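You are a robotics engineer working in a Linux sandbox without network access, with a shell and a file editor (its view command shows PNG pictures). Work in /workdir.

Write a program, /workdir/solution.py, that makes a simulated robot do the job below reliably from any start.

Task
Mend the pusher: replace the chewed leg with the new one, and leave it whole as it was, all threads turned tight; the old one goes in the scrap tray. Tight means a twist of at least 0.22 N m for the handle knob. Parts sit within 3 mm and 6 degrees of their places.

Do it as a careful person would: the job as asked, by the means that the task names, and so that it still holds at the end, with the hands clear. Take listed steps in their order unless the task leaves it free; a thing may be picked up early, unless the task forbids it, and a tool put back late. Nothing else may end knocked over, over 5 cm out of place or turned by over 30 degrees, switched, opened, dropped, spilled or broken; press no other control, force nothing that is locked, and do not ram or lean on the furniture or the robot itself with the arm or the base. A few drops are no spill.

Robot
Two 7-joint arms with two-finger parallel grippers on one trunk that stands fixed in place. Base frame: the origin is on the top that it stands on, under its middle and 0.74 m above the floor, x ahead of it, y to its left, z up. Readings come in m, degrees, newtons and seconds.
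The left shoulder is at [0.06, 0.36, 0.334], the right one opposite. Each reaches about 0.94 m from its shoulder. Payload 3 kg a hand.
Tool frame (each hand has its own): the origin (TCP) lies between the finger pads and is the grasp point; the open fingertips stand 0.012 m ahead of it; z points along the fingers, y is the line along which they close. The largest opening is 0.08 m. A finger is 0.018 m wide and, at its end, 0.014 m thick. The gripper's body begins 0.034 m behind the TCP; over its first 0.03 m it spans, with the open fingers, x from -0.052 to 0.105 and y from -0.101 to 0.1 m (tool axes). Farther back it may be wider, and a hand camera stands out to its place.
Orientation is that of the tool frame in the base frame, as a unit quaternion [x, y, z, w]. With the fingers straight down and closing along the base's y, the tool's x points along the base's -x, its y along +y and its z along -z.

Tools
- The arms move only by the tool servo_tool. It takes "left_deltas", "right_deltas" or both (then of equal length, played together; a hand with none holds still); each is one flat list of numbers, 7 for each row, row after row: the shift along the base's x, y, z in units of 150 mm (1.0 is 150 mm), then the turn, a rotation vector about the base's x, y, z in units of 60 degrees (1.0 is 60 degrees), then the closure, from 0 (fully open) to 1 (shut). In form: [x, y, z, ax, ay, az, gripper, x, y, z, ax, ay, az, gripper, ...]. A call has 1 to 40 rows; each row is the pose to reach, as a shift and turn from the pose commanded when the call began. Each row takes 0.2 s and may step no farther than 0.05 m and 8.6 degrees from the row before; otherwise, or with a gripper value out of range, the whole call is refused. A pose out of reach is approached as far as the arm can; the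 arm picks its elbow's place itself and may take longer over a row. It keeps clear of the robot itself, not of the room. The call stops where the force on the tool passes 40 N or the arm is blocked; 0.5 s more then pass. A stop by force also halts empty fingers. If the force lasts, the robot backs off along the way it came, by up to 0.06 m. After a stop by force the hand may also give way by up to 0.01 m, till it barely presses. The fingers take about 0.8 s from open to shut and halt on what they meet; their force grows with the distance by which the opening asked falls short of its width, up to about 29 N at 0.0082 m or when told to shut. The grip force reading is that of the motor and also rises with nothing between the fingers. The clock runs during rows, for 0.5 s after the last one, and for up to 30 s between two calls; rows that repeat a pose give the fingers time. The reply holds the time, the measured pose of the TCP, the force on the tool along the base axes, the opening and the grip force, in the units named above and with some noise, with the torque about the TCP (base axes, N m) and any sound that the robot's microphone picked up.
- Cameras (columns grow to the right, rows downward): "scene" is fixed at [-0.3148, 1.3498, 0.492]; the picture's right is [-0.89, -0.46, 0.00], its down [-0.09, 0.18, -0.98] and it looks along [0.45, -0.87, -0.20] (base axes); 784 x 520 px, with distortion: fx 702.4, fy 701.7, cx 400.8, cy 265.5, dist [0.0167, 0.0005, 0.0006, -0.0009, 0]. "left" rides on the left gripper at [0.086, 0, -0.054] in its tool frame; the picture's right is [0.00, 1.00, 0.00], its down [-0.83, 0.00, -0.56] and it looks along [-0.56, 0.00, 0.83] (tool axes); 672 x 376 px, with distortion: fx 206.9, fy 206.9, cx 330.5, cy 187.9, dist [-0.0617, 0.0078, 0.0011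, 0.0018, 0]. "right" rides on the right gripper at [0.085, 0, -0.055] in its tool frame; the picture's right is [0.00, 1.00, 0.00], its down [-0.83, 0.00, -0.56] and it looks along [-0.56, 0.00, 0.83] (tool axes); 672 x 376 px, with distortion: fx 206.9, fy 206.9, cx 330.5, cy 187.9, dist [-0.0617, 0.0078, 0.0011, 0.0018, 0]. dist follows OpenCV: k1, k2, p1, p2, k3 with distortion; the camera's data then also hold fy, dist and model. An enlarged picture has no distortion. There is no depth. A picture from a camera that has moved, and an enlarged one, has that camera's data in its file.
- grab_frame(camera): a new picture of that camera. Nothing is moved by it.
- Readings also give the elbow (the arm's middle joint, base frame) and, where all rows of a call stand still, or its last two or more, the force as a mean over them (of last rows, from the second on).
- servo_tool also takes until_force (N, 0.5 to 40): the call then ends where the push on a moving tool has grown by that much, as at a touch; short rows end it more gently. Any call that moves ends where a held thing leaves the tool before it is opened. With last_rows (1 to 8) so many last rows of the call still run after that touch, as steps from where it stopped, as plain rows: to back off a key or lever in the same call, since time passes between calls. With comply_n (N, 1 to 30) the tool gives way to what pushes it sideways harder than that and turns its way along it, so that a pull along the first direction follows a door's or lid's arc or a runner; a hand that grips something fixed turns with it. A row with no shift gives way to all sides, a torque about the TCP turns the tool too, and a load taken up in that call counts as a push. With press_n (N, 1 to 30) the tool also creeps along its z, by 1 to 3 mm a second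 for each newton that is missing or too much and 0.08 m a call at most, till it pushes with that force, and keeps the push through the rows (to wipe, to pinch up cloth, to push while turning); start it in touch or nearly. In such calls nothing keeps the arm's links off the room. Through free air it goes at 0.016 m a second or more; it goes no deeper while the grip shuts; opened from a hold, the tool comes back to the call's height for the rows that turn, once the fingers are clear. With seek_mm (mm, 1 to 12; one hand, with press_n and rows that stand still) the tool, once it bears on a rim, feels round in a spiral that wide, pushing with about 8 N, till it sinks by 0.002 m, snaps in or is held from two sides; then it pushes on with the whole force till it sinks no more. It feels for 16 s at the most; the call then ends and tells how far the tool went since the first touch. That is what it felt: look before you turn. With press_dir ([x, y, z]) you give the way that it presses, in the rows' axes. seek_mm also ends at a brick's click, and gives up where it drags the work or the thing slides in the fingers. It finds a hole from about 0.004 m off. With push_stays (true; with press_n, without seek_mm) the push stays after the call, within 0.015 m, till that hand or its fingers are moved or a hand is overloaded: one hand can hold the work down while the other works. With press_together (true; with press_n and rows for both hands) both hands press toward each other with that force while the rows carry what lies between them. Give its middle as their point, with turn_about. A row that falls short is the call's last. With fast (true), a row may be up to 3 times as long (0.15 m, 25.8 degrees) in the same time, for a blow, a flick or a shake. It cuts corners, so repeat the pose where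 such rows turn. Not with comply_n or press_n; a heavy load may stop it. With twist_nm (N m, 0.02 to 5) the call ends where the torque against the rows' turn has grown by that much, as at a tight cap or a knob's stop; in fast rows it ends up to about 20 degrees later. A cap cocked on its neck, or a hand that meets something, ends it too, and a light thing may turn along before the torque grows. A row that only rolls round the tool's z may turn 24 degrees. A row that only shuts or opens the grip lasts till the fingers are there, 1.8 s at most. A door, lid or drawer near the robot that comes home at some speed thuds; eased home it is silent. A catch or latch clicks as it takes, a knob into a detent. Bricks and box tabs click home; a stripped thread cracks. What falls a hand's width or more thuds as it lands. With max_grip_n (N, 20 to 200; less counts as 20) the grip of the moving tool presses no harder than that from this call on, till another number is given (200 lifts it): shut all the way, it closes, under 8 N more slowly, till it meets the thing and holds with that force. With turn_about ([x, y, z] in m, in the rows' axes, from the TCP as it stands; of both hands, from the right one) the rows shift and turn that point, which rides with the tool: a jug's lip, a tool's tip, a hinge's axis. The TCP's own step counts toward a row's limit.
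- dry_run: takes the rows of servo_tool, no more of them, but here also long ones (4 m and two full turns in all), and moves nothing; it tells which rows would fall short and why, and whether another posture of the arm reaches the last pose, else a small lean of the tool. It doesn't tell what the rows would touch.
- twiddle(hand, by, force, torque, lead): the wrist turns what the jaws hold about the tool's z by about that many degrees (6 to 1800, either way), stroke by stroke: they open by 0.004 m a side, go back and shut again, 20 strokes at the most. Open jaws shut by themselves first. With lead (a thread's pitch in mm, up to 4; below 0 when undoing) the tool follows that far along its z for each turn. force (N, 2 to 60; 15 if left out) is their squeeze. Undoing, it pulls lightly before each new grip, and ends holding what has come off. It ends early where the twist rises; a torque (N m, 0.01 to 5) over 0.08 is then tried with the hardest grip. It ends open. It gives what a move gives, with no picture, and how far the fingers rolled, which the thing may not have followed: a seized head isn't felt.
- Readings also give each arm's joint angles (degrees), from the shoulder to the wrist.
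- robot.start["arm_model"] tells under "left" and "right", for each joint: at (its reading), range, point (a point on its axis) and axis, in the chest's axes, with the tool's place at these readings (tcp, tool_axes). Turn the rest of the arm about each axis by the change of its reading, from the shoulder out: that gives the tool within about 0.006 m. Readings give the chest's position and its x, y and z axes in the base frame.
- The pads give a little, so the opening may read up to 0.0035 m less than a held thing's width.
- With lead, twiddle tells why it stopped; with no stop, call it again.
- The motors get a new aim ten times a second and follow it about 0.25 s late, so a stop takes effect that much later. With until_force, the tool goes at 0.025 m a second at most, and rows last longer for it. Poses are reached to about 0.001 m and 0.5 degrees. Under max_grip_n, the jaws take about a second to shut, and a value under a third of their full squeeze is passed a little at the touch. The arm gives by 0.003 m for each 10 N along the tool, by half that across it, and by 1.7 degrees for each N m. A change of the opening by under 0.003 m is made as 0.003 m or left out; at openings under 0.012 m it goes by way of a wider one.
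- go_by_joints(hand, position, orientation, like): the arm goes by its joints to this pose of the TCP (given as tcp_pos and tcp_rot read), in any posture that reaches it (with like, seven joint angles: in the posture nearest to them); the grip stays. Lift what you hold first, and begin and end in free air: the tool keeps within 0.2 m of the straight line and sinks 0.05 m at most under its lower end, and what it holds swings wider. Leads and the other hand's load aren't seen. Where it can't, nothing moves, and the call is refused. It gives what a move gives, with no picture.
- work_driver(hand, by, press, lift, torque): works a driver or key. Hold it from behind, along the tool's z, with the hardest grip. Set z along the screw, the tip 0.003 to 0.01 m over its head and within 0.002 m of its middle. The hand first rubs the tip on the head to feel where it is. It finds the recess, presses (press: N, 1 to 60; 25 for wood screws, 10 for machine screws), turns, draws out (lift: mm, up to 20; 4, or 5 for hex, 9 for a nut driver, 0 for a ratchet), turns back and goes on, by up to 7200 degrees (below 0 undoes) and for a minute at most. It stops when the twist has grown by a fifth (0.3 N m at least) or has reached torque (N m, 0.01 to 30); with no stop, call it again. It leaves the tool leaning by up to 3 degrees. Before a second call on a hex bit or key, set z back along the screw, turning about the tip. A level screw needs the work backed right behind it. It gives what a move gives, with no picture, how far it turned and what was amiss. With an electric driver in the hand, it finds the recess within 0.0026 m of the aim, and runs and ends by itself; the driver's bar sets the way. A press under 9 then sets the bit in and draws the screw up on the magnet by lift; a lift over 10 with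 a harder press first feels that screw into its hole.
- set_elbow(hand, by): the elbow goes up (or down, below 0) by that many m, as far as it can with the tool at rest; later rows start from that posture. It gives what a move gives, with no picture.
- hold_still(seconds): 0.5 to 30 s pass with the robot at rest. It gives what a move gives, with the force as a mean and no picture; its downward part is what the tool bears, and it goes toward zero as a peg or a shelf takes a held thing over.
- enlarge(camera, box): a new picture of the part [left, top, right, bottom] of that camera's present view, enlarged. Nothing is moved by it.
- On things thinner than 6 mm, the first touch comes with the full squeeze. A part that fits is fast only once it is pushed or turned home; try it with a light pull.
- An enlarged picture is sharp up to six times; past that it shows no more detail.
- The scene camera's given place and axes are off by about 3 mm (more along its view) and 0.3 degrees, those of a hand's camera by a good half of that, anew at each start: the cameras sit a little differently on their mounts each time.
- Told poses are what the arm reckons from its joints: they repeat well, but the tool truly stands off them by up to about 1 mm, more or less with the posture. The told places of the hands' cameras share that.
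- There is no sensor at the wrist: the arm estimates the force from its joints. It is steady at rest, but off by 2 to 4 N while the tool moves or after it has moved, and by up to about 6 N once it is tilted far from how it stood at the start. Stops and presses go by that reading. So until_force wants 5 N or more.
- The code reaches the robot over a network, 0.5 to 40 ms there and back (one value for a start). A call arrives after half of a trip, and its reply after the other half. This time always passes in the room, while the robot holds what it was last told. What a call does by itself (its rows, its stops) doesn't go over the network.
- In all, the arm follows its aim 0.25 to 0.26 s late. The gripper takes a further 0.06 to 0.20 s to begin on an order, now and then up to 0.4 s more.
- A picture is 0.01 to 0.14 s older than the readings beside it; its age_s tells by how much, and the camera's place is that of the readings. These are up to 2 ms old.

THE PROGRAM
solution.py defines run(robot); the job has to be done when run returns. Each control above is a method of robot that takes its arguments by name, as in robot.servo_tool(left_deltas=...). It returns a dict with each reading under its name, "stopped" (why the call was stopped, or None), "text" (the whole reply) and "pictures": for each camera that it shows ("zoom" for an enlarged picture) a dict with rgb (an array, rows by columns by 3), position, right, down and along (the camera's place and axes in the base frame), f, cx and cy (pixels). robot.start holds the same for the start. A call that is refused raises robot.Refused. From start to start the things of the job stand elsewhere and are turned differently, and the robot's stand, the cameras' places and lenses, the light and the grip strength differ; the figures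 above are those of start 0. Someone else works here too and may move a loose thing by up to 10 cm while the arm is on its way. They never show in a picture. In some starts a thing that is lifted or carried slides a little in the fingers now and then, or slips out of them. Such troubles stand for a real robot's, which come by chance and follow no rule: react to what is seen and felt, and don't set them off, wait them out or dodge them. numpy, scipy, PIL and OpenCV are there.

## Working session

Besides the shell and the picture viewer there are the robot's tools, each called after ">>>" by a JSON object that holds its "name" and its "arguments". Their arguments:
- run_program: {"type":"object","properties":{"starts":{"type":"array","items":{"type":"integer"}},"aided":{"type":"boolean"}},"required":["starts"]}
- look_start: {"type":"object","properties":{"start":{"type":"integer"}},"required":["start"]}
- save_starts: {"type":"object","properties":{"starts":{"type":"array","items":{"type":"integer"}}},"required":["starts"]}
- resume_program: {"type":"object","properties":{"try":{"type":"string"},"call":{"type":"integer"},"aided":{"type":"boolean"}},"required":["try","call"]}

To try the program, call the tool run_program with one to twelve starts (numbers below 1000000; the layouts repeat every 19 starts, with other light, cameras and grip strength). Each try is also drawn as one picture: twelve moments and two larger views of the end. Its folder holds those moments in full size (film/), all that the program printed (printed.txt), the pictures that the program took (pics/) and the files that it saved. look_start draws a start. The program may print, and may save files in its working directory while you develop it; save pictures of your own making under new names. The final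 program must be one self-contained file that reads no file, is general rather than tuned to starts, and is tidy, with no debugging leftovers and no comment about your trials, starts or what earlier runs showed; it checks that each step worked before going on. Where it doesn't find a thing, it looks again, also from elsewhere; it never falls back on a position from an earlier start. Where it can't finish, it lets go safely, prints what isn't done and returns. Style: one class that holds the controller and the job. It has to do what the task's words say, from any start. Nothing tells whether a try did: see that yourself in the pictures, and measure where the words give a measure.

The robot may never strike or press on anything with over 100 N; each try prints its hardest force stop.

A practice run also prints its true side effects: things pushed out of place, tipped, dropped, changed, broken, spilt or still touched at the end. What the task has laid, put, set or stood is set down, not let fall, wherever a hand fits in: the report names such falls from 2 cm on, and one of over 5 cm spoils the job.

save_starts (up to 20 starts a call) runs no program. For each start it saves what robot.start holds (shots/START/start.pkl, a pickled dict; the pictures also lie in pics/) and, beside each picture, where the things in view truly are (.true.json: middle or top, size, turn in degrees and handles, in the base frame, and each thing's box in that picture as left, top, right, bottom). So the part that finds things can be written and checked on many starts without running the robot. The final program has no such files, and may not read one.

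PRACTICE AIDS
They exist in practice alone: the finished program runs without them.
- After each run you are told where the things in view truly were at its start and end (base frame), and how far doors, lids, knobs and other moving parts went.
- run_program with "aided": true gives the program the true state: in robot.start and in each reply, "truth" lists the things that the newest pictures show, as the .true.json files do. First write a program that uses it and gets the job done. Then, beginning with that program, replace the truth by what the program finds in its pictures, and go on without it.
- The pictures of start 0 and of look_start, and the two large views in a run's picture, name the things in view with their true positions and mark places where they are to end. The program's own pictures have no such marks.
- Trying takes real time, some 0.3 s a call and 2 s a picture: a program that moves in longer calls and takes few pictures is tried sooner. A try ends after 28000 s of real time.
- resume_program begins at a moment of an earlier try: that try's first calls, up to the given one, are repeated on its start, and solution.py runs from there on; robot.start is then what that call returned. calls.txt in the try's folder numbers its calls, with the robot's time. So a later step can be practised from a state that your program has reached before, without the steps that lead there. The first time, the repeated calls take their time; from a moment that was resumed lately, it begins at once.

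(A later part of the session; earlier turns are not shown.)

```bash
                              + self.route(firm[-1], spin[0])[::-3][::-1] + spin):
                break
        else:
            raise RuntimeError(f"no hand reaches the {knob}")
        self.opening[hand] = 0.08
        self.travel(hover)
        view = self.look()
        if self.find("sole", view) > 0.015:
            raise RuntimeError("the pusher is not where it was")
        self.see_seated(knob, view)
        self.opening[hand] = GRIPS[knob].opening
        return facing

    def roll_to(self, goal):
        """Bring the open fingers round a knob to a pose, turning clear above the handle."""
        aim = self.aim[self.hand]
        start, end = self.wrist(self.hand, np.array([aim, goal]))
        level = max(aim[2, 3], goal[2, 3], SPIN_HEIGHT + 0.002 * (abs(end - start) > 100))
        rows = self.straight(aim, self.with_wrist(self.hand, *goal[:2, 3], level, start))
        rows += [self.with_wrist(self.hand, *goal[:2, 3], level, wrist)
                 for wrist in np.linspace(start, end, int(abs(end - start) / 23) + 2)[1:]]
        self.servo(rows)
        if self.move(goal, 0.005, until_force=9):
            raise RuntimeError("the fingers landed on a knob")

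    def firm_stroke(self, knob, facing, sense):
        """Turn a knob by one lobe while pressing the pusher onto the table to hold it still.

        Gives the degrees turned, and whether the knob resisted with the twist that counts as tight.
        """
        start = self.over_knob(knob, FIRM_HEIGHT, facing - 36 * sense)
        if self.aim[self.hand][2, 3] > SPIN_HEIGHT - 0.004:
            self.roll_to(start)
        else:
            self.move(start)
        self.grasp(knob)
        press = float(min(18, 0.56 * self.reading("grip_force")))
        self.servo([self.aim[self.hand]] * 6, press_n=press)
        aim, stop = self.aim[self.hand], {"twist_nm": TIGHT} if sense < 0 else {}
        stopped = self.servo([aim @ frame(yaw=-sense * yaw) for yaw in range(4, 73, 4)],
                             press_n=press, **stop)
        turned = abs(wrap(heading(self.tool(self.hand)) - heading(aim)))
        sunk = start[2, 3] - self.tool(self.hand)[2, 3]
        self.set_jaws(GRIPS[knob].opening)
        if sunk > 0.004:
            raise RuntimeError(f"the {knob} slid between the pads")
        return turned, stopped

    def spin(self, knob, strokes, sense):
        """Run a loose knob along its thread with the fingertips; ends holding it."""
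        poses = self.spin_poses(knob)[::sense]
        self.roll_to(poses[0])
        for stroke in range(strokes):
            back = [poses[-1]] + poses[-2::-1] if stroke else []
            self.servo(back + poses, [GRIPS[knob].opening] * len(back) + [0] * len(poses))
            self.check_gap(knob)

    def unscrew(self, knob):
        facing = self.reach_knob(knob)
        for _ in range(3):
            self.firm_stroke(knob, facing, 1)
        self.spin(knob, int(np.ceil(THREAD / SPIN)), 1)
        self.put(knob, self.hand, frame(*self.tool(self.hand)[:2, 3], self.pose("sole")[2, 3] + 0.072))
        self.move(raised(self.aim[self.hand], GRIPS[knob].entry), 0.005)
        view = self.look()
        self.see_in_hand(knob, view)
        self.find("sole", view)

    def screw_down(self, knob):
        self.reach_knob(knob)
        self.spin(knob, int(THREAD / SPIN), -1)
        self.release(knob, "sole", self.pose("sole") @ SEATS[knob])

    def tighten(self, knob):
        facing, resisted = self.reach_knob(knob), 0
        for _ in range(16):
            turned, stopped = self.firm_stroke(knob, facing, -1)
            resisted = resisted + 1 if stopped and (turned < 30 or not resisted) else int(stopped)
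            if resisted == 3:
                self.move(self.over_knob(knob, 0.15, facing))
                return
        raise RuntimeError(f"the {knob} does not come tight")

    # ---- The job

    def sites(self):
        """Places for the pusher near its own, with the cost of the knob work at each."""
        here = self.pose("sole")
        steps = np.arange(-0.16, 0.161, 0.02)
        moves = np.array([(x, y, yaw) for x in steps for y in steps for yaw in range(-90, 91, 15)])
        poses = np.array([frame(here[0, 3] + x, here[1, 3] + y, 0, heading(here) + yaw)
                          for x, y, yaw in moves])
        heights = self.heights(self.group("sole"))
        work = sum(np.min(list(self.knob_plans(knob, poses, heights).values()), axis=0) for knob in KNOBS)
        room = crowding(np.maximum(heights, np.float32(0.02) * ~self.bare), poses, self.footprint("sole"))
        return poses, work + room + 8 * np.linalg.norm(moves * [1, 1, 0.0015], axis=1)

    def cramped(self):
        """Whether a knob stands where no hand can work on it with ease."""
        heights = self.heights(self.group("sole"))
        return any(min(self.knob_plans(knob, self.pose("sole")[None], heights).values())[0] > 4
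                   for knob in KNOBS)

    def move_pusher(self, aims):
        self.set_down("sole", self.bring("sole", aims))

    def lay_aside(self, name):
        self.set_down(name, self.bring(name, lambda: self.turned(name, *self.free_spots(name))))

    def scrap(self, name):
        def aims():
            steps = np.array([(x, y) for x in (0, -0.012, 0.012) for y in (0, -0.01, 0.01)])
            return (np.array([self.pose("tray") @ frame(x, y, 0.004, yaw) @ frame(y=-0.005)
                              for yaw in (0, 180) for x, y in steps]),
                    np.tile(60 * np.linalg.norm(steps, axis=1), 2))
        self.set_down(name, self.bring(name, aims, "tray"), "tray")

    def assemble(self, name):
        def aims():
            flips = (0, 180) if name in ("riser", "handle") else (0,)
            poses = np.array([self.pose("sole") @ SEATS[name] @ frame(yaw=yaw) for yaw in flips])
            return self.turned(name, poses, np.array(flips) / 180.0)
        self.insert(name, self.bring(name, aims, "sole"))
        self.release(name, "sole", self.pose("sole") @ SEATS[name] @ frame(z=0.008 * (name in KNOBS)))
        view = self.look()
        self.find("sole", view)
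        self.see_seated(name, view)

    def attempt(self, step, *arguments):
        """Do a step; after a setback, get the hand free and try it afresh."""
        for left in range(5, -1, -1):
            try:
                return step(*arguments)
            except RuntimeError as setback:
                print(f"{step.__name__} {' '.join(map(str, arguments))}: {setback}")
                if not left:
                    raise
                self.recover()

    def recover(self):
        if not self.held() and self.opening[self.hand] < 0.03:
            self.set_jaws(0.046)
        self.rise(0.15 if self.held() else 0.18)

    def mend(self):
        self.survey()
        for hand in (self.hand, HANDS[self.hand == "left"]):
            self.use(hand)
            self.attempt(self.calibrate)
        home = None
        if self.cramped():
            home = self.pose("sole")
            self.attempt(self.move_pusher, self.sites)
        for knob in KNOBS:
            self.attempt(self.unscrew, knob)
            self.attempt(self.lay_aside, knob)
        for name in ("handle", "riser"):
            self.attempt(self.lay_aside, name)
        self.attempt(self.scrap, "old leg")
        for name in ("new leg", "riser", "handle"):
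            self.attempt(self.assemble, name)
        for knob in KNOBS:
            self.attempt(self.assemble, knob)
            self.attempt(self.screw_down, knob)
            self.attempt(self.tighten, knob)
        if home is not None:
            self.attempt(self.move_pusher, lambda: (home[None], np.zeros(1)))
        self.park()


def run(robot):
    PusherMender(robot).mend()
E
cat > src/dev.py <<'E'


# ======== development harness (not part of the final program) ========
import pickle, traceback, time, functools
np.set_printoptions(precision=4, suppress=True, linewidth=200)
TN={"sole":"pusher sole","good leg":"leg","new leg":"leg","old leg":"chewed leg","riser":"riser","handle":"pusher handle","first knob":"handle knob","second knob":"handle knob","tray":"scrap tray"}
TC={"sole":(0,0,0.0385),"good leg":(0,0.005,0.0215),"new leg":(0,0.005,0.0215),"old leg":(0,0.005,0.0215),"riser":(0,0,0.013),"handle":(0,0,0.038),"first knob":(0,0,0.0125),"second knob":(0,0,0.0125),"tray":(0,0,0.015)}
class Spy:
    def __init__(s,robot,log): s._r=robot; s._log=log; s.n=0; s.start=robot.start; s.Refused=robot.Refused; s.truth=None; s.pic=None
    def __getattr__(s,name):
        f=getattr(s._r,name)
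        def g(**k):
            s.n+=1
            try: r=f(**k)
            except s._r.Refused as e: s._log('REFUSED',name,e); raise
            if name=='dry_run':
                if 'fall short' in r['text']: s._log('dry:',r['text'][r['text'].find('(row'):][:150])
            elif name in('grab_frame','enlarge'): s.truth=r.get('truth'); s.pic=r['pictures']
            elif r.get('stopped'):
                h='left' if 'left_deltas' in k else 'right'
                s._log('stop:',r['stopped'][:70],np.array(r[h+'_tcp_pos']),'F',r[h+'_contact_force'],'Tz',r[h+'_ft_torque'][2])
            return r
        return g
class Dev(PusherMender):
    def __init__(s,robot):
        s.out=open('log.txt','w'); s.depth=0; s.shots=[]
        super().__init__(Spy(robot,s.log))
    def log(s,*a): print('%d %.0fs'%(s.robot.n,s.state['time_s']),' '*s.depth,*a,file=s.out,flush=True)
    def err(s,name,pose):
        T=[t for t in (s.robot.truth or []) if t['name']==TN[name]]
        if not T: return ''
        c=carry(pose,np.array(TC[name])); t=min(T,key=lambda t:np.linalg.norm(t['centre']-c))
        e=(c-t['centre'])@pose[:3,:3]*1000; m=72 if name in KNOBS else 180
        return 'err %.1f %.1f %.1f %.1f tilt %s'%(*e,(heading(pose)-t['yaw']+m/2)%m-m/2,t.get('tilt'))
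    def look(s):
        v=super().look(); p=dict(s.robot.pic[s.hand]); p['rgb']=cv2.imencode('.png',np.ascontiguousarray(p['rgb']))[1]
        p.update(call=s.robot.n,hand=s.hand,tool=s.tool(s.hand),gap=s.reading('finger_gap'),mount=s.mount[s.hand],truth=s.robot.truth,poses={n:s.pose(n) for n in s.holder},holder=dict(s.holder),fits=[])
        s.shots.append(p); return v
    def best_fit(s,views,name,guesses,slack,reaches):
        pose,sup=super().best_fit(views,name,guesses,slack,reaches); o=offset(s.pose(name),pose)
        s.log('fit %s/%s n%d sup %.2f d %.1f %.1f %.1f | %.1f %.1f %.1f'%(name,s.holder[name],len(guesses),sup,*o[:3]*1000,*np.degrees(o[3:])),s.err(name,pose))
        s.shots[-1]['fits'].append((name,pose,sup,slack,s.pose(name),{n:s.pose(n) for n in s.holder},s.group(name)))
        return pose,sup
    def save(s,tag):
        pickle.dump({k:getattr(s,k) for k in ('aim','opening','mount','parked','hand','holder','local','bare','clutter')},open('state_%d.pkl'%s.robot.n,'wb'))
def traced(name,args=True,res=False,q=False):
    f=getattr(PusherMender,name)
    @functools.wraps(f)
    def g(s,*a,**k):
        txt=' '.join(x for x in a if isinstance(x,str))
        if args: s.log('>',name,txt,s.hand[0])
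        s.depth+=1
        try: r=f(s,*a,**k)
        except RuntimeError as e:
            if s.depth==1: s.log('SETBACK',e)
            raise
        finally: s.depth-=1
        if res: s.log('<',name,txt,('%s cost %.1f goal %s %.0f'%(s.hand,r.cost,r.goal[:2,3].round(3),heading(r.goal)) if hasattr(r,'cost') else np.round(r,4) if r is not None else None),*(['gap',s.reading('finger_gap'),s.reading('grip_force'),'z',s.tool(s.hand)[2,3],'q',np.round(s.reading('joint angles')).astype(int)] if q else []))
        return r
    setattr(Dev,name,g)
for n in ('survey','calibrate','unscrew','screw_down','tighten','lay_aside','scrap','assemble','move_pusher','overview','unload','recover','insert','pick','set_down'): traced(n)
for n in ('choose','scars','cramped','reach_knob'): traced(n,False,True)
for n in ('lower','firm_stroke','spin','grasp'): traced(n,False,True,True)
def run(robot):
    m=Dev(robot); t=time.process_time()
    try: m.mend()
    except Exception: m.log(traceback.format_exc()); print('FAILED',traceback.format_exc()[-300:])
    m.log('end cpu %.0f'%(time.process_time()-t)); m.save('end')
    pickle.dump(m.shots,open('log.pkl','wb'))
E
cat > build.sh <<'E'
#!/bin/bash
# build.sh [dev]: assemble solution.py
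cd /workdir; cat src/a_geom.py src/b_vision.py src/c_job.py > solution.py
[ "$1" = dev ] && cat src/dev.py >> solution.py
python -c "import solution" && wc -l solution.py
E
chmod +x build.sh; ./build.sh dev; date
```

```text
1253 solution.py
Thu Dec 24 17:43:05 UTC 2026
```

>>> {"name": "run_program", "arguments": {"starts": [13], "aided": true}}

```text
start 13: the program ran to its end; ended at 87 s after 52 calls; force stops 0; side effects: none; picture: runs/018_start13/film.png
truly, at the start (base frame, m): pusher sole middle [0.363, 0.052, 0.039], turned -132.0 degrees; leg middle [0.129, -0.098, 0.022], turned 168.0 degrees; leg middle [0.377, 0.04, 0.022], turned 48.0 degrees; riser middle [0.363, 0.052, 0.041], turned -132.0 degrees; pusher handle middle [0.363, 0.052, 0.092], turned -132.0 degrees; handle knob middle [0.429, 0.124, 0.076], turned -132.0 degrees; handle knob middle [0.297, -0.022, 0.076], turned -132.0 degrees; chewed leg middle [0.35, 0.063, 0.022], turned -132.0 degrees; scrap top [0.32, -0.352, 0.004], turned 94.0 degrees; pusher leaflet middle [0.58, 0.022, 0.133], turned -90.0 degrees; scrap tray middle [0.32, -0.352, 0.015], turned 94.0 degrees; clamp knob middle [0.4, 0.352, 0.013], turned -70.0 degrees; clamp knob middle [0.4, 0.427, 0.013], turned -90.0 degrees
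truly, at the end (base frame, m): pusher sole middle [0.363, 0.052, 0.039], turned -132.0 degrees; leg middle [0.129, -0.098, 0.022], turned 168.0 degrees; leg middle [0.377, 0.04, 0.022], turned 48.0 degrees; riser middle [0.363, 0.052, 0.041], turned -132.0 degrees; pusher handle middle [0.363, 0.052, 0.092], turned -132.0 degrees; handle knob middle [0.429, 0.124, 0.076], turned -132.0 degrees; handle knob middle [0.297, -0.022, 0.076], turned -132.0 degrees; chewed leg middle [0.35, 0.063, 0.022], turned -132.0 degrees; scrap top [0.32, -0.352, 0.004], turned 94.0 degrees; pusher leaflet middle [0.58, 0.022, 0.133], turned -90.0 degrees; clamp knob middle [0.4, 0.352, 0.013], turned -70.0 degrees; feather middle [0.308, 0.368, 0.008], turned -90.0 degrees; feather middle [0.225, 0.367, 0.008], turned -88.0 degrees; feather middle [0.309, 0.416, 0.008], turned -93.0 degrees; clamp knob middle [0.4, 0.427, 0.013], turned -90.0 degrees; feather middle [0.226, 0.415, 0.008], turned -91.0 degrees
    result = getattr(arr, method)(*args, **kwds)
numpy._core._exceptions._UFuncOutputCastingError: Cannot cast ufunc 'multiply' output from dtype('float64') to dtype('bool') with casting rule 'same_kind'
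```

```bash
cd /workdir; cut -c1-170 $(ls -d runs/*_start13 | tail -1)/log.txt | head -150
```

```text
0 0s  > survey  l
5 8s   > overview  l
17 21s   fit sole/None n3 sup 0.70 d 64.6 50.3 -2.0 | 0.0 -0.0 47.8 err -0.2 -2.3 -2.5 -0.2 tilt 0
17 21s   fit tray/None n3 sup 0.73 d 21.6 -354.2 -2.6 | 0.1 0.1 -86.3 err 2.3 1.5 -2.6 -0.3 tilt 0
17 21s   fit new leg/None n6 sup 0.21 d -157.4 -77.5 -0.2 | -0.0 -0.0 176.2 err -12.2 -16.4 -0.7 8.2 tilt 0
20 38s   > overview  r
32 52s   fit new leg/None n6 sup 0.91 d -169.9 -91.1 -0.3 | -0.0 -0.0 167.6 err 0.4 -2.0 -0.8 -0.4 tilt 0
32 52s  > calibrate  r
35 57s   fit sole/None n1 sup 0.74 d -1.0 2.8 0.6 | -0.0 -0.0 -0.0 err -1.2 0.5 -1.9 -0.2 tilt 0
38 61s   fit sole/None n1 sup 0.60 d 2.7 0.7 -0.3 | 0.0 0.0 -0.0 err 1.5 1.3 -2.2 -0.2 tilt 0
41 65s   fit sole/None n1 sup 0.75 d -1.0 -2.9 0.2 | -0.0 -0.0 0.1 err 0.4 -1.6 -2.0 -0.1 tilt 0
41 65s   < scars  0.0
41 65s   < scars  0.3493
43 72s  > calibrate  l
46 80s   fit sole/None n1 sup 0.72 d 1.0 1.1 -0.6 | -0.0 -0.0 -0.1 err 0.8 1.1 -2.6 -0.3 tilt 0
49 84s   fit sole/None n1 sup 0.67 d -1.5 2.0 0.2 | -0.1 0.0 -0.3 err -0.7 3.1 -2.4 -0.5 tilt 0
52 87s   fit sole/None n1 sup 0.72 d -1.2 -1.7 -0.2 | 0.1 -0.0 0.2 err -1.9 1.4 -2.6 -0.4 tilt 0
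52 87s   < scars  0.1971
52 87s   < scars  0.0109
52 87s  Traceback (most recent call last):
  File "solution.py", line 1250, in run
    try: m.mend()
         ~~~~~~^^
  File "solution.py", line 1163, in mend
    if self.cramped():
       ~~~~~~~~~~~~^^
  File "solution.py", line 1242, in g
    if res: s.log('<',name,txt,('%s cost %.1f goal %s %.0f'%(s.hand,r.cost,r.goal[:2,3].round(3),heading(r.goal)) if hasattr(r,'cost') else np.round(r,4) if r is not None
                                                                                                                                            ~~~~~~~~^^^^^
    return _wrapfunc(a, 'round', decimals=decimals, out=out)
    return _wrapit(obj, method, *args, **kwds)
    result = getattr(arr, method)(*args, **kwds)
numpy._core._exceptions._UFuncOutputCastingError: Cannot cast ufunc 'multiply' output from dtype('float64') to dtype('bool') with casting rule 'same_kind'

52 87s  end cpu 14
```

```bash
cd /workdir && ls && cat build.sh && cat src/a_geom.py src/b_vision.py
```

```text
base.py
build.sh
col.py
dl.py
e1.py
e2.py
e3.py
e4.py
e5.py
e6.py
e7.py
e8.py
e9.py
lay.py
mont.py
pics
pr.sh
runs
shots
solution.py
src
start0
t1.py
t2.py
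t3.py
t_col.py
t_plot.py
tmp
vl.py
#!/bin/bash
# build.sh [dev]: assemble solution.py
cd /workdir; cat src/a_geom.py src/b_vision.py src/c_job.py > solution.py
[ "$1" = dev ] && cat src/dev.py >> solution.py
python -c "import solution" && wc -l solution.py
"""Mend the pusher: swap its chewed leg for the new one and screw it together again."""

from types import SimpleNamespace

import cv2
import numpy as np
from scipy import ndimage
from scipy.spatial import ConvexHull
from scipy.spatial.transform import Rotation

HANDS = ("left", "right")
SIDE = {"left": 1, "right": -1}
DOWN = np.diag([1.0, -1.0, -1.0, 1.0])  # turns an upright frame into a tool with its fingers down

# Colours, as bounds on log(red / green), log(green / blue) and log(red), all less the table's.
TABLE, ORANGE, LIGHT_WOOD, DARK_WOOD, BLACK, RED, GREY, BRASS, HOLE = range(9)
COLOURS = np.array([
    [(-0.06, -0.10, -1.3), (0.09, 0.14, 9.0)],
    [(0.33, 0.22, -1.4), (0.80, 9.00, 9.0)],
    [(0.13, -0.06, -0.9), (0.42, 0.36, 9.0)],
    [(0.04, -0.22, -1.7), (0.45, 0.20, -0.25)],
    [(-9.00, -9.00, -9.0), (0.08, 0.02, -0.6)],
    [(0.42, -9.00, -9.0), (9.00, 0.08, 9.0)],
    [(-9.00, -9.00, -0.9), (0.02, -0.10, 9.0)],
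    [(-0.14, 0.05, -0.9), (0.25, 9.00, 9.0)],
    [(-9.00, -9.00, -9.0), (9.00, 9.00, -1.1)]], np.float32)
COLOUR_FADE = np.array([0.06, 0.1, 0.3], np.float32)


def frame(x=0.0, y=0.0, z=0.0, yaw=0.0):
    """The 4 x 4 pose at (x, y, z), turned by yaw degrees about the vertical."""
    c, s = np.cos(np.radians(yaw)), np.sin(np.radians(yaw))
    return np.array([[c, -s, 0, x], [s, c, 0, y], [0, 0, 1, z], [0, 0, 0, 1.0]])


def nudge(step):
    """The pose that shifts by step[:3] and turns by the rotation vector step[3:]."""
    pose = np.eye(4)
    pose[:3, :3] = Rotation.from_rotvec(step[3:]).as_matrix()
    pose[:3, 3] = step[:3]
    return pose


def offset(origin, pose):
    """The step that leads from origin to pose, in the axes of origin."""
    between = np.linalg.inv(origin) @ pose
    return np.r_[between[:3, 3], Rotation.from_matrix(between[:3, :3]).as_rotvec()]


def carry(pose, points):
    return points @ pose[:3, :3].T + pose[:3, 3]


def heading(pose):
    return np.degrees(np.arctan2(pose[1, 0], pose[0, 0]))


def wrap(angle, low=-180.0):
    return (angle - low) % 360 + low


def solid(corners, colour):
    """A convex piece, from its corners in mm: its face planes, and spots along its edges."""
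    corners = np.array(corners, float) / 1000
    hull = ConvexHull(corners)
    spots, ways = [], []
    for face, neighbours in enumerate(hull.neighbors):
        for other in neighbours:
            if other > face and hull.equations[face, :3] @ hull.equations[other, :3] < 0.99999:
                a, b = corners[np.intersect1d(hull.simplices[face], hull.simplices[other])]
                length = np.linalg.norm(b - a)
                count = int(np.ceil(length / (0.004 if length > 0.05 else 0.0025)))
                spots += [a + (b - a) * (i + 0.5) / count for i in range(count)]
                ways += [(b - a) / length] * count
    return SimpleNamespace(corners=corners, planes=np.unique(hull.equations.round(7), axis=0),
                           spots=np.array(spots), ways=np.array(ways), colour=colour)


def prism(outline, bottom, top, colour):
    return solid([(x, y, z) for x, y in outline for z in (bottom, top)], colour)


def block(xs, ys, zs, colour):
    return prism([(x, y) for x in xs for y in ys], *zs, colour)


def circle(x, y, radius, sides=12):
    radius *= 2 / (1 + np.cos(np.pi / sides))
    return [(x + radius * np.cos(a), y + radius * np.sin(a))
            for a in np.arange(sides) * 2 * np.pi / sides]


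def drilled_bar(top, colour):
    return ([block((-119.7, 119.7), (-15, 15), (0, top), colour)]
            + [prism(circle(x, 0, 5.5), top - 1, top + 0.05, HOLE) for x in (-98, 98)])


def finger_shape(gap):
    """The hand in its tool frame, a little oversize, with the fingers this far apart."""
    inner = 500 * gap - 2
    fingers = [solid([(x, side * (inner + y), z) for x in (-12, 12)
                      for y, z in ((0, 14), (18, 14), (18, -8), (0, -8))]
                     + [(x, side * (inner + y), -36) for x in (-14, 14) for y in (8, 34)], GREY)
               for side in (-1, 1)]
    return fingers + [block((-40, 24), (-105, 105), (-50, -31), GREY)]


# Each part stands on z = 0 of its own frame, with x along its length. Sizes are in mm.
LEG = ([block((-110, 110), (-6.5, 6.5), (2, 43), ORANGE),
        block((-110, 110), (-6.5, 6.5), (0, 2), BLACK)]
       + [prism([(x - 8, 6.4), (x + 8, 6.4), (x + 11, 16.3), (x - 11, 16.3)], 8, 28.1, ORANGE)
          for x in (-45, 45)])
SOLE = ([block((-120, 120), (-16, 16), (0, 28), TABLE)]
        + [solid([(*xy, z) for radius, z in ((3.8, 46), (3.8, 76), (2.8, 77))
                  for xy in circle(x, 0, radius)], GREY) for x in (-98, 98)])
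RISER = drilled_bar(26, DARK_WOOD)
HANDLE = drilled_bar(10, LIGHT_WOOD) + [
    solid([(x, y, z) for x, z in outline for y in (-10.5, 10.5)], LIGHT_WOOD) for outline in (
        [(-50.5, 54), (-46, 68), (-34, 75.5), (34, 75.5), (46, 68), (50.5, 54)],
        [(-54, 9), (-50.5, 55), (-35, 55), (-38, 9)],
        [(54, 9), (50.5, 55), (35, 55), (38, 9)],
        [(-50, 9), (-50, 21), (50, 21), (50, 9)])]
KNOB = [prism(circle(0, 0, 10.3), 0, 12, BLACK), prism(circle(0, 0, 6.1), 24.5, 25, BRASS)] + [
    prism([(r * np.cos(np.radians(lobe + a)), r * np.sin(np.radians(lobe + a)))
           for r, a in ((0, 0), (13.7, -36), (17, -8), (17.4, 0), (17, 8), (13.7, 36))],
          11, 24.3, BLACK) for lobe in range(0, 360, 72)]
TRAY = [prism([(sx * x, sy * y) for x, y in ((135, 36), (133, 40.5), (128.5, 42.5))
               for sx in (-1, 1) for sy in (-1, 1)], 0, 30, RED)]

SHAPES = {"sole": SOLE, "good leg": LEG, "old leg": LEG, "new leg": LEG, "riser": RISER,
          "handle": HANDLE, "first knob": KNOB, "second knob": KNOB, "tray": TRAY}
# Where each part belongs, in the frame of the sole.
SEATS = {"sole": frame(), "good leg": frame(y=0.0225, yaw=180), "old leg": frame(y=-0.0225),
         "new leg": frame(y=-0.0225), "riser": frame(z=0.028), "handle": frame(z=0.054),
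         "first knob": frame(x=-0.098, z=0.064), "second knob": frame(x=0.098, z=0.064)}


def cast(scene, origins, rays):
    """For each ray: how far off it first meets a (shape, pose) of the scene, and what colour."""
    depth, colour = np.full(len(rays), np.inf), np.full(len(rays), TABLE)
    for shape, pose in scene:
        start, way = carry(np.linalg.inv(pose), origins), rays @ pose[:3, :3]
        for piece in shape:
            rate = way @ piece.planes[:, :3].T + 1e-12
            reach = -(start @ piece.planes[:, :3].T + piece.planes[:, 3]) / rate
            enter = np.where(rate < 0, reach, -np.inf).max(axis=1)
            leave = np.where(rate > 0, reach, np.inf).min(axis=1)
            first = (0 < enter) & (enter < leave) & (enter < depth)
            depth[first], colour[first] = enter[first], piece.colour
    return depth, colour


def project(view, points):
    """The pixels of points in a view; what lies behind or far beside it lands off the picture."""
    seen = (points - view.camera[:3, 3]) @ view.camera[:3, :3]
    x, y = np.moveaxis(seen[..., :2] / np.maximum(seen[..., 2:], 1e-4), -1, 0).clip(-2.5, 2.5)
    k1, k2, p1, p2, k3 = view.distortion
    r = x * x + y * y
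    gain = 1 + r * (k1 + r * (k2 + r * k3))
    bent = np.stack([x * gain + 2 * p1 * x * y + p2 * (r + 2 * x * x),
                     y * gain + 2 * p2 * x * y + p1 * (r + 2 * y * y)], axis=-1)
    return bent * view.focus + view.centre


def sample(image, pixels):
    """The image's values at a 2-d array of pixels; zero off the picture."""
    return cv2.remap(image, pixels.astype(np.float32), None, cv2.INTER_LINEAR)


def log_colour(rgb):
    red, green, blue = np.moveaxis(np.log(rgb + 8), -1, 0)
    return np.stack([red - green, green - blue, red], axis=-1)


def likeness(view, rgb, colour):
    """How well, from 0 to 1, colours out of a view match a material."""
    shade = log_colour(rgb) - view.table
    inside = np.minimum(shade - COLOURS[colour, 0], COLOURS[colour, 1] - shade)
    return np.clip(0.5 + inside / COLOUR_FADE, 0, 1).min(axis=-1)


def make_view(picture, tool, gap, mount):
    """A hand camera's picture with its corrected pose, the table's colour and the hand masked."""
    camera = np.eye(4)
    camera[:3] = np.transpose([picture[key] for key in ("right", "down", "along", "position")])
    rgb = cv2.GaussianBlur(picture["rgb"].astype(np.float32), (0, 0), 0.6)
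    shade = log_colour(rgb[::2, ::2]).reshape(-1, 3)
    table = np.array([0.19, 0.28, 5.0])
    for spread in ((0.13, 0.14, 0.8), (0.05, 0.07, 0.8)):
        near = (abs(shade - table) < spread).all(axis=1)
        table = np.median(shade[near], axis=0) if near.any() else table
    view = SimpleNamespace(camera=camera @ mount, rgb=rgb, table=table,
                           distortion=picture.get("dist", np.zeros(5)),
                           focus=np.array([picture["f"], picture.get("fy", picture["f"])]),
                           centre=np.array([picture["cx"], picture["cy"]]),
                           clear=np.ones(rgb.shape[:2], np.float32))
    return masked(view, [(finger_shape(gap), tool)])


def masked(view, scene, margin=0):
    """The view without what the scene covers in it, and so many pixels around that."""
    clear = np.ones_like(view.clear)
    for shape, pose in scene:
        for piece in shape:
            outline = project(view, carry(pose, np.vstack([piece.corners, piece.spots])))
            cv2.fillConvexPoly(clear, cv2.convexHull(outline.round().astype(np.int32)), 0)
    clear = view.clear * cv2.erode(clear, np.ones((2 * margin + 1,) * 2))
    return SimpleNamespace(**{**vars(view), "clear": clear})


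def evidence(views, points, colour):
    """For each view and each point of a grid: its likeness to a material, and if it is seen."""
    pixels = [project(view, points) for view in views]
    return (np.array([likeness(view, sample(view.rgb, at), colour)
                      for view, at in zip(views, pixels)]),
            np.array([sample(view.clear, at) > 0.99 for view, at in zip(views, pixels)]))


def top_view(scene, xs, ys):
    """The height and the colour of a scene seen from straight above, indexed [x, y]."""
    above = np.stack(np.meshgrid(xs, ys, [1.0], indexing="ij"), axis=-1).reshape(-1, 3)
    depth, colour = cast(scene, above, np.tile([0.0, 0.0, -1.0], (len(above), 1)))
    return np.maximum(1 - depth, 0).reshape(len(xs), -1), colour.reshape(len(xs), -1)


def search(views, scene, low, high, yaws, count):
    """The likeliest places of a scene on the table between two corners, by its top faces."""
    cell = 0.003
    span = cell * np.arange(-52, 53)
    height, colour = top_view(scene, span, span)
    level = np.round(height / 0.012)
    xs, ys = (np.arange(a - 0.15, b + 0.15, cell) for a, b in zip(low, high))
    layers = []
    for tint, step in sorted(set(zip(colour[height > 0], level[height > 0]))):
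        face = (colour == tint) & (level == step)
        if tint != TABLE and face.sum() > 30:
            rim = ndimage.binary_dilation(face, iterations=4) & (colour != tint)
            grid = np.stack(np.meshgrid(xs, ys, [height[face].mean()], indexing="ij"), axis=-1)
            match, seen = evidence(views, grid[:, :, 0], tint)
            agreed = ((match * seen).sum(axis=0) / np.maximum(seen.sum(axis=0), 1)) ** 2
            layers.append((np.float32(face / face.sum() - rim / rim.sum()), np.float32(agreed)))
    scores = np.zeros((len(yaws), len(xs), len(ys)), np.float32)
    for score, yaw in zip(scores, yaws):
        turn = cv2.getRotationMatrix2D((52, 52), yaw, 1)
        for stencil, match in layers:
            score += cv2.filter2D(match, -1, cv2.warpAffine(stencil, turn, stencil.shape))
    scores = scores[:, 50:-50, 50:-50]
    places = []
    for _ in range(count):
        k, i, j = np.unravel_index(scores.argmax(), scores.shape)
        places.append(frame(xs[50 + i], ys[50 + j], 0, yaws[k]))
        scores[:, max(i - 6, 0):i + 7, max(j - 6, 0):j + 7] = -1
    return places


def model_edges(view, moving, others):
    """Spots on the moving shapes' edges where the view should show a change of colour."""
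    pieces = [(piece, pose) for shape, pose in moving for piece in shape]
    spots = np.vstack([carry(pose, piece.spots) for piece, pose in pieces])
    ways = np.vstack([piece.ways @ pose[:3, :3].T for piece, pose in pieces])
    own = np.concatenate([np.full(len(piece.spots), piece.colour) for piece, _ in pieces])
    eye = view.camera[:3, 3]
    rays = spots - eye
    across = np.cross(rays, ways)
    distance = np.linalg.norm(rays, axis=1)
    keep = ((sample(view.clear, project(view, spots)[None])[0] > 0.99)
            & (np.linalg.norm(across, axis=1) > 0.3 * distance))
    keep[keep] = cast(moving + others, eye, rays[keep])[0] > 1 - 0.0007 / distance[keep]
    spots, ways, own, rays, across = (a[keep] for a in (spots, ways, own, rays, across))
    across *= (distance[keep] / view.focus[0] / np.linalg.norm(across, axis=1))[:, None]
    far_a, a, b, far_b = (cast(moving + others, eye, rays + side * across)[1]
                          for side in (-1.8, -0.4, 0.4, 1.8))
    keep = (a != b) & (a == far_a) & (b == far_b) & ((a == own) | (b == own))
    return spots[keep], ways[keep], across[keep], a[keep], b[keep]


def measure_edges(view, moving, others, reach):
    """Seek each model edge in the picture, up to reach pixels across it.

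    Gives the spots, the pixels that each moves across its edge per metre, the pixels by which
    the picture's edge lies off, and how clear that edge is, from 0 to 1.
    """
    spots, ways, across, before, after = model_edges(view, moving, others)
    if not len(spots):
        return np.zeros((0, 3)), np.zeros((0, 3)), np.zeros(0), np.zeros(0)
    pixels = project(view, spots)
    slope = np.stack([(project(view, spots + 1e-5 * axis) - pixels) / 1e-5
                      for axis in np.eye(3)], axis=-1)
    normal = np.einsum("nij,nj->ni", slope, ways)[:, ::-1] * [1, -1]
    normal /= np.linalg.norm(normal, axis=1, keepdims=True)
    normal *= np.sign(np.einsum("ni,nij,nj->n", normal, slope, across))[:, None]
    steps = np.arange(-reach - 3, reach + 3.1, 0.5)
    line = pixels[:, None] + steps[:, None] * normal[:, None]
    rgb = sample(view.rgb, line)
    lean = likeness(view, rgb, after[:, None]) - likeness(view, rgb, before[:, None])
    jump = ndimage.correlate1d(lean, np.array([-1, -1, -1, -1, 0, 1, 1, 1, 1]) / 8, axis=1)
    change = np.linalg.norm(ndimage.correlate1d(np.log(rgb + 8), [-1, 0, 0, 0, 1], axis=1), axis=2)
    hidden = ndimage.minimum_filter1d(sample(view.clear, line), 7, axis=1) < 0.99
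    merit = (jump + 0.5 * np.minimum(change, 0.5) - 0.2 * abs(steps) / reach - 9 * hidden)[:, 6:-6]
    rows, best = np.arange(len(spots))[:, None], merit.argmax(axis=1) + 6
    around = rgb[rows, best[:, None] + np.arange(-4, 5)]
    contrast = around[:, -1] - around[:, 0]
    share = (np.einsum("nkc,nc->nk", around - around[:, :1], contrast)
             / ((contrast ** 2).sum(axis=1, keepdims=True) + 1e-3))
    miss = steps[best] + 2.25 - 0.5 * share.clip(0, 1).sum(axis=1)
    strength = np.clip(2.5 * jump[rows[:, 0], best], 0, 1)
    shown = ~hidden[:, len(steps) // 2]
    pull = np.einsum("ni,nij->nj", normal, slope)
    return spots[shown], pull[shown], miss[shown], strength[shown]


def motion_rows(spots, pull, pose):
    """How the spots move across their edges for a step in the axes of pose."""
    return np.hstack([pull @ pose[:3, :3], np.cross(spots - pose[:3, 3], pull) @ pose[:3, :3]])


def fit(views, scene, others, pose, slack, reaches, mount_slack=(1e-9,) * 6):
    """Move a scene from pose, as far as the slack of each axis allows, onto its pictured edges.

    Gives the pose, the share of edges found in the worst seen direction, and the correction
    of the camera's mount.
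    """
    spread = np.r_[slack, mount_slack]
    step = np.zeros(12)
    for reach in reaches:
        here, mount = pose @ nudge(step[:6]), nudge(step[6:])
        moving = [(shape, here @ seat) for shape, seat in scene]
        rows, misses, strengths = [], [], []
        for view in views:
            view = SimpleNamespace(**{**vars(view), "camera": view.camera @ mount})
            spots, pull, miss, strength = measure_edges(view, moving, others, reach)
            rows.append(np.hstack([motion_rows(spots, pull, here),
                                   -motion_rows(spots, pull, view.camera)]) * spread)
            misses.append(miss)
            strengths.append(strength)
        rows, miss, strength = np.vstack(rows), np.concatenate(misses), np.concatenate(strengths)
        change = np.zeros(12)
        for scale in np.geomspace(reach, max(0.5, reach / 6), 6):
            weight = 0.5 * strength / (1 + ((miss - rows @ change) / scale) ** 2)
            change = np.linalg.solve((rows.T * weight) @ rows + np.eye(12),
                                     (rows.T * weight) @ miss - step / spread)
        step += change * spread
    found = (strength > 0.5) & (abs(miss - rows @ change) < 1.2)
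    telling = (rows[:, :2] / spread[:2]) ** 2
    telling /= telling.sum(axis=1, keepdims=True) + 1e-9
    support = ((found @ telling ** 2) / ((telling ** 2).sum(axis=0) + 1)).min()
    return pose @ nudge(step[:6]), support, nudge(step[6:])
```

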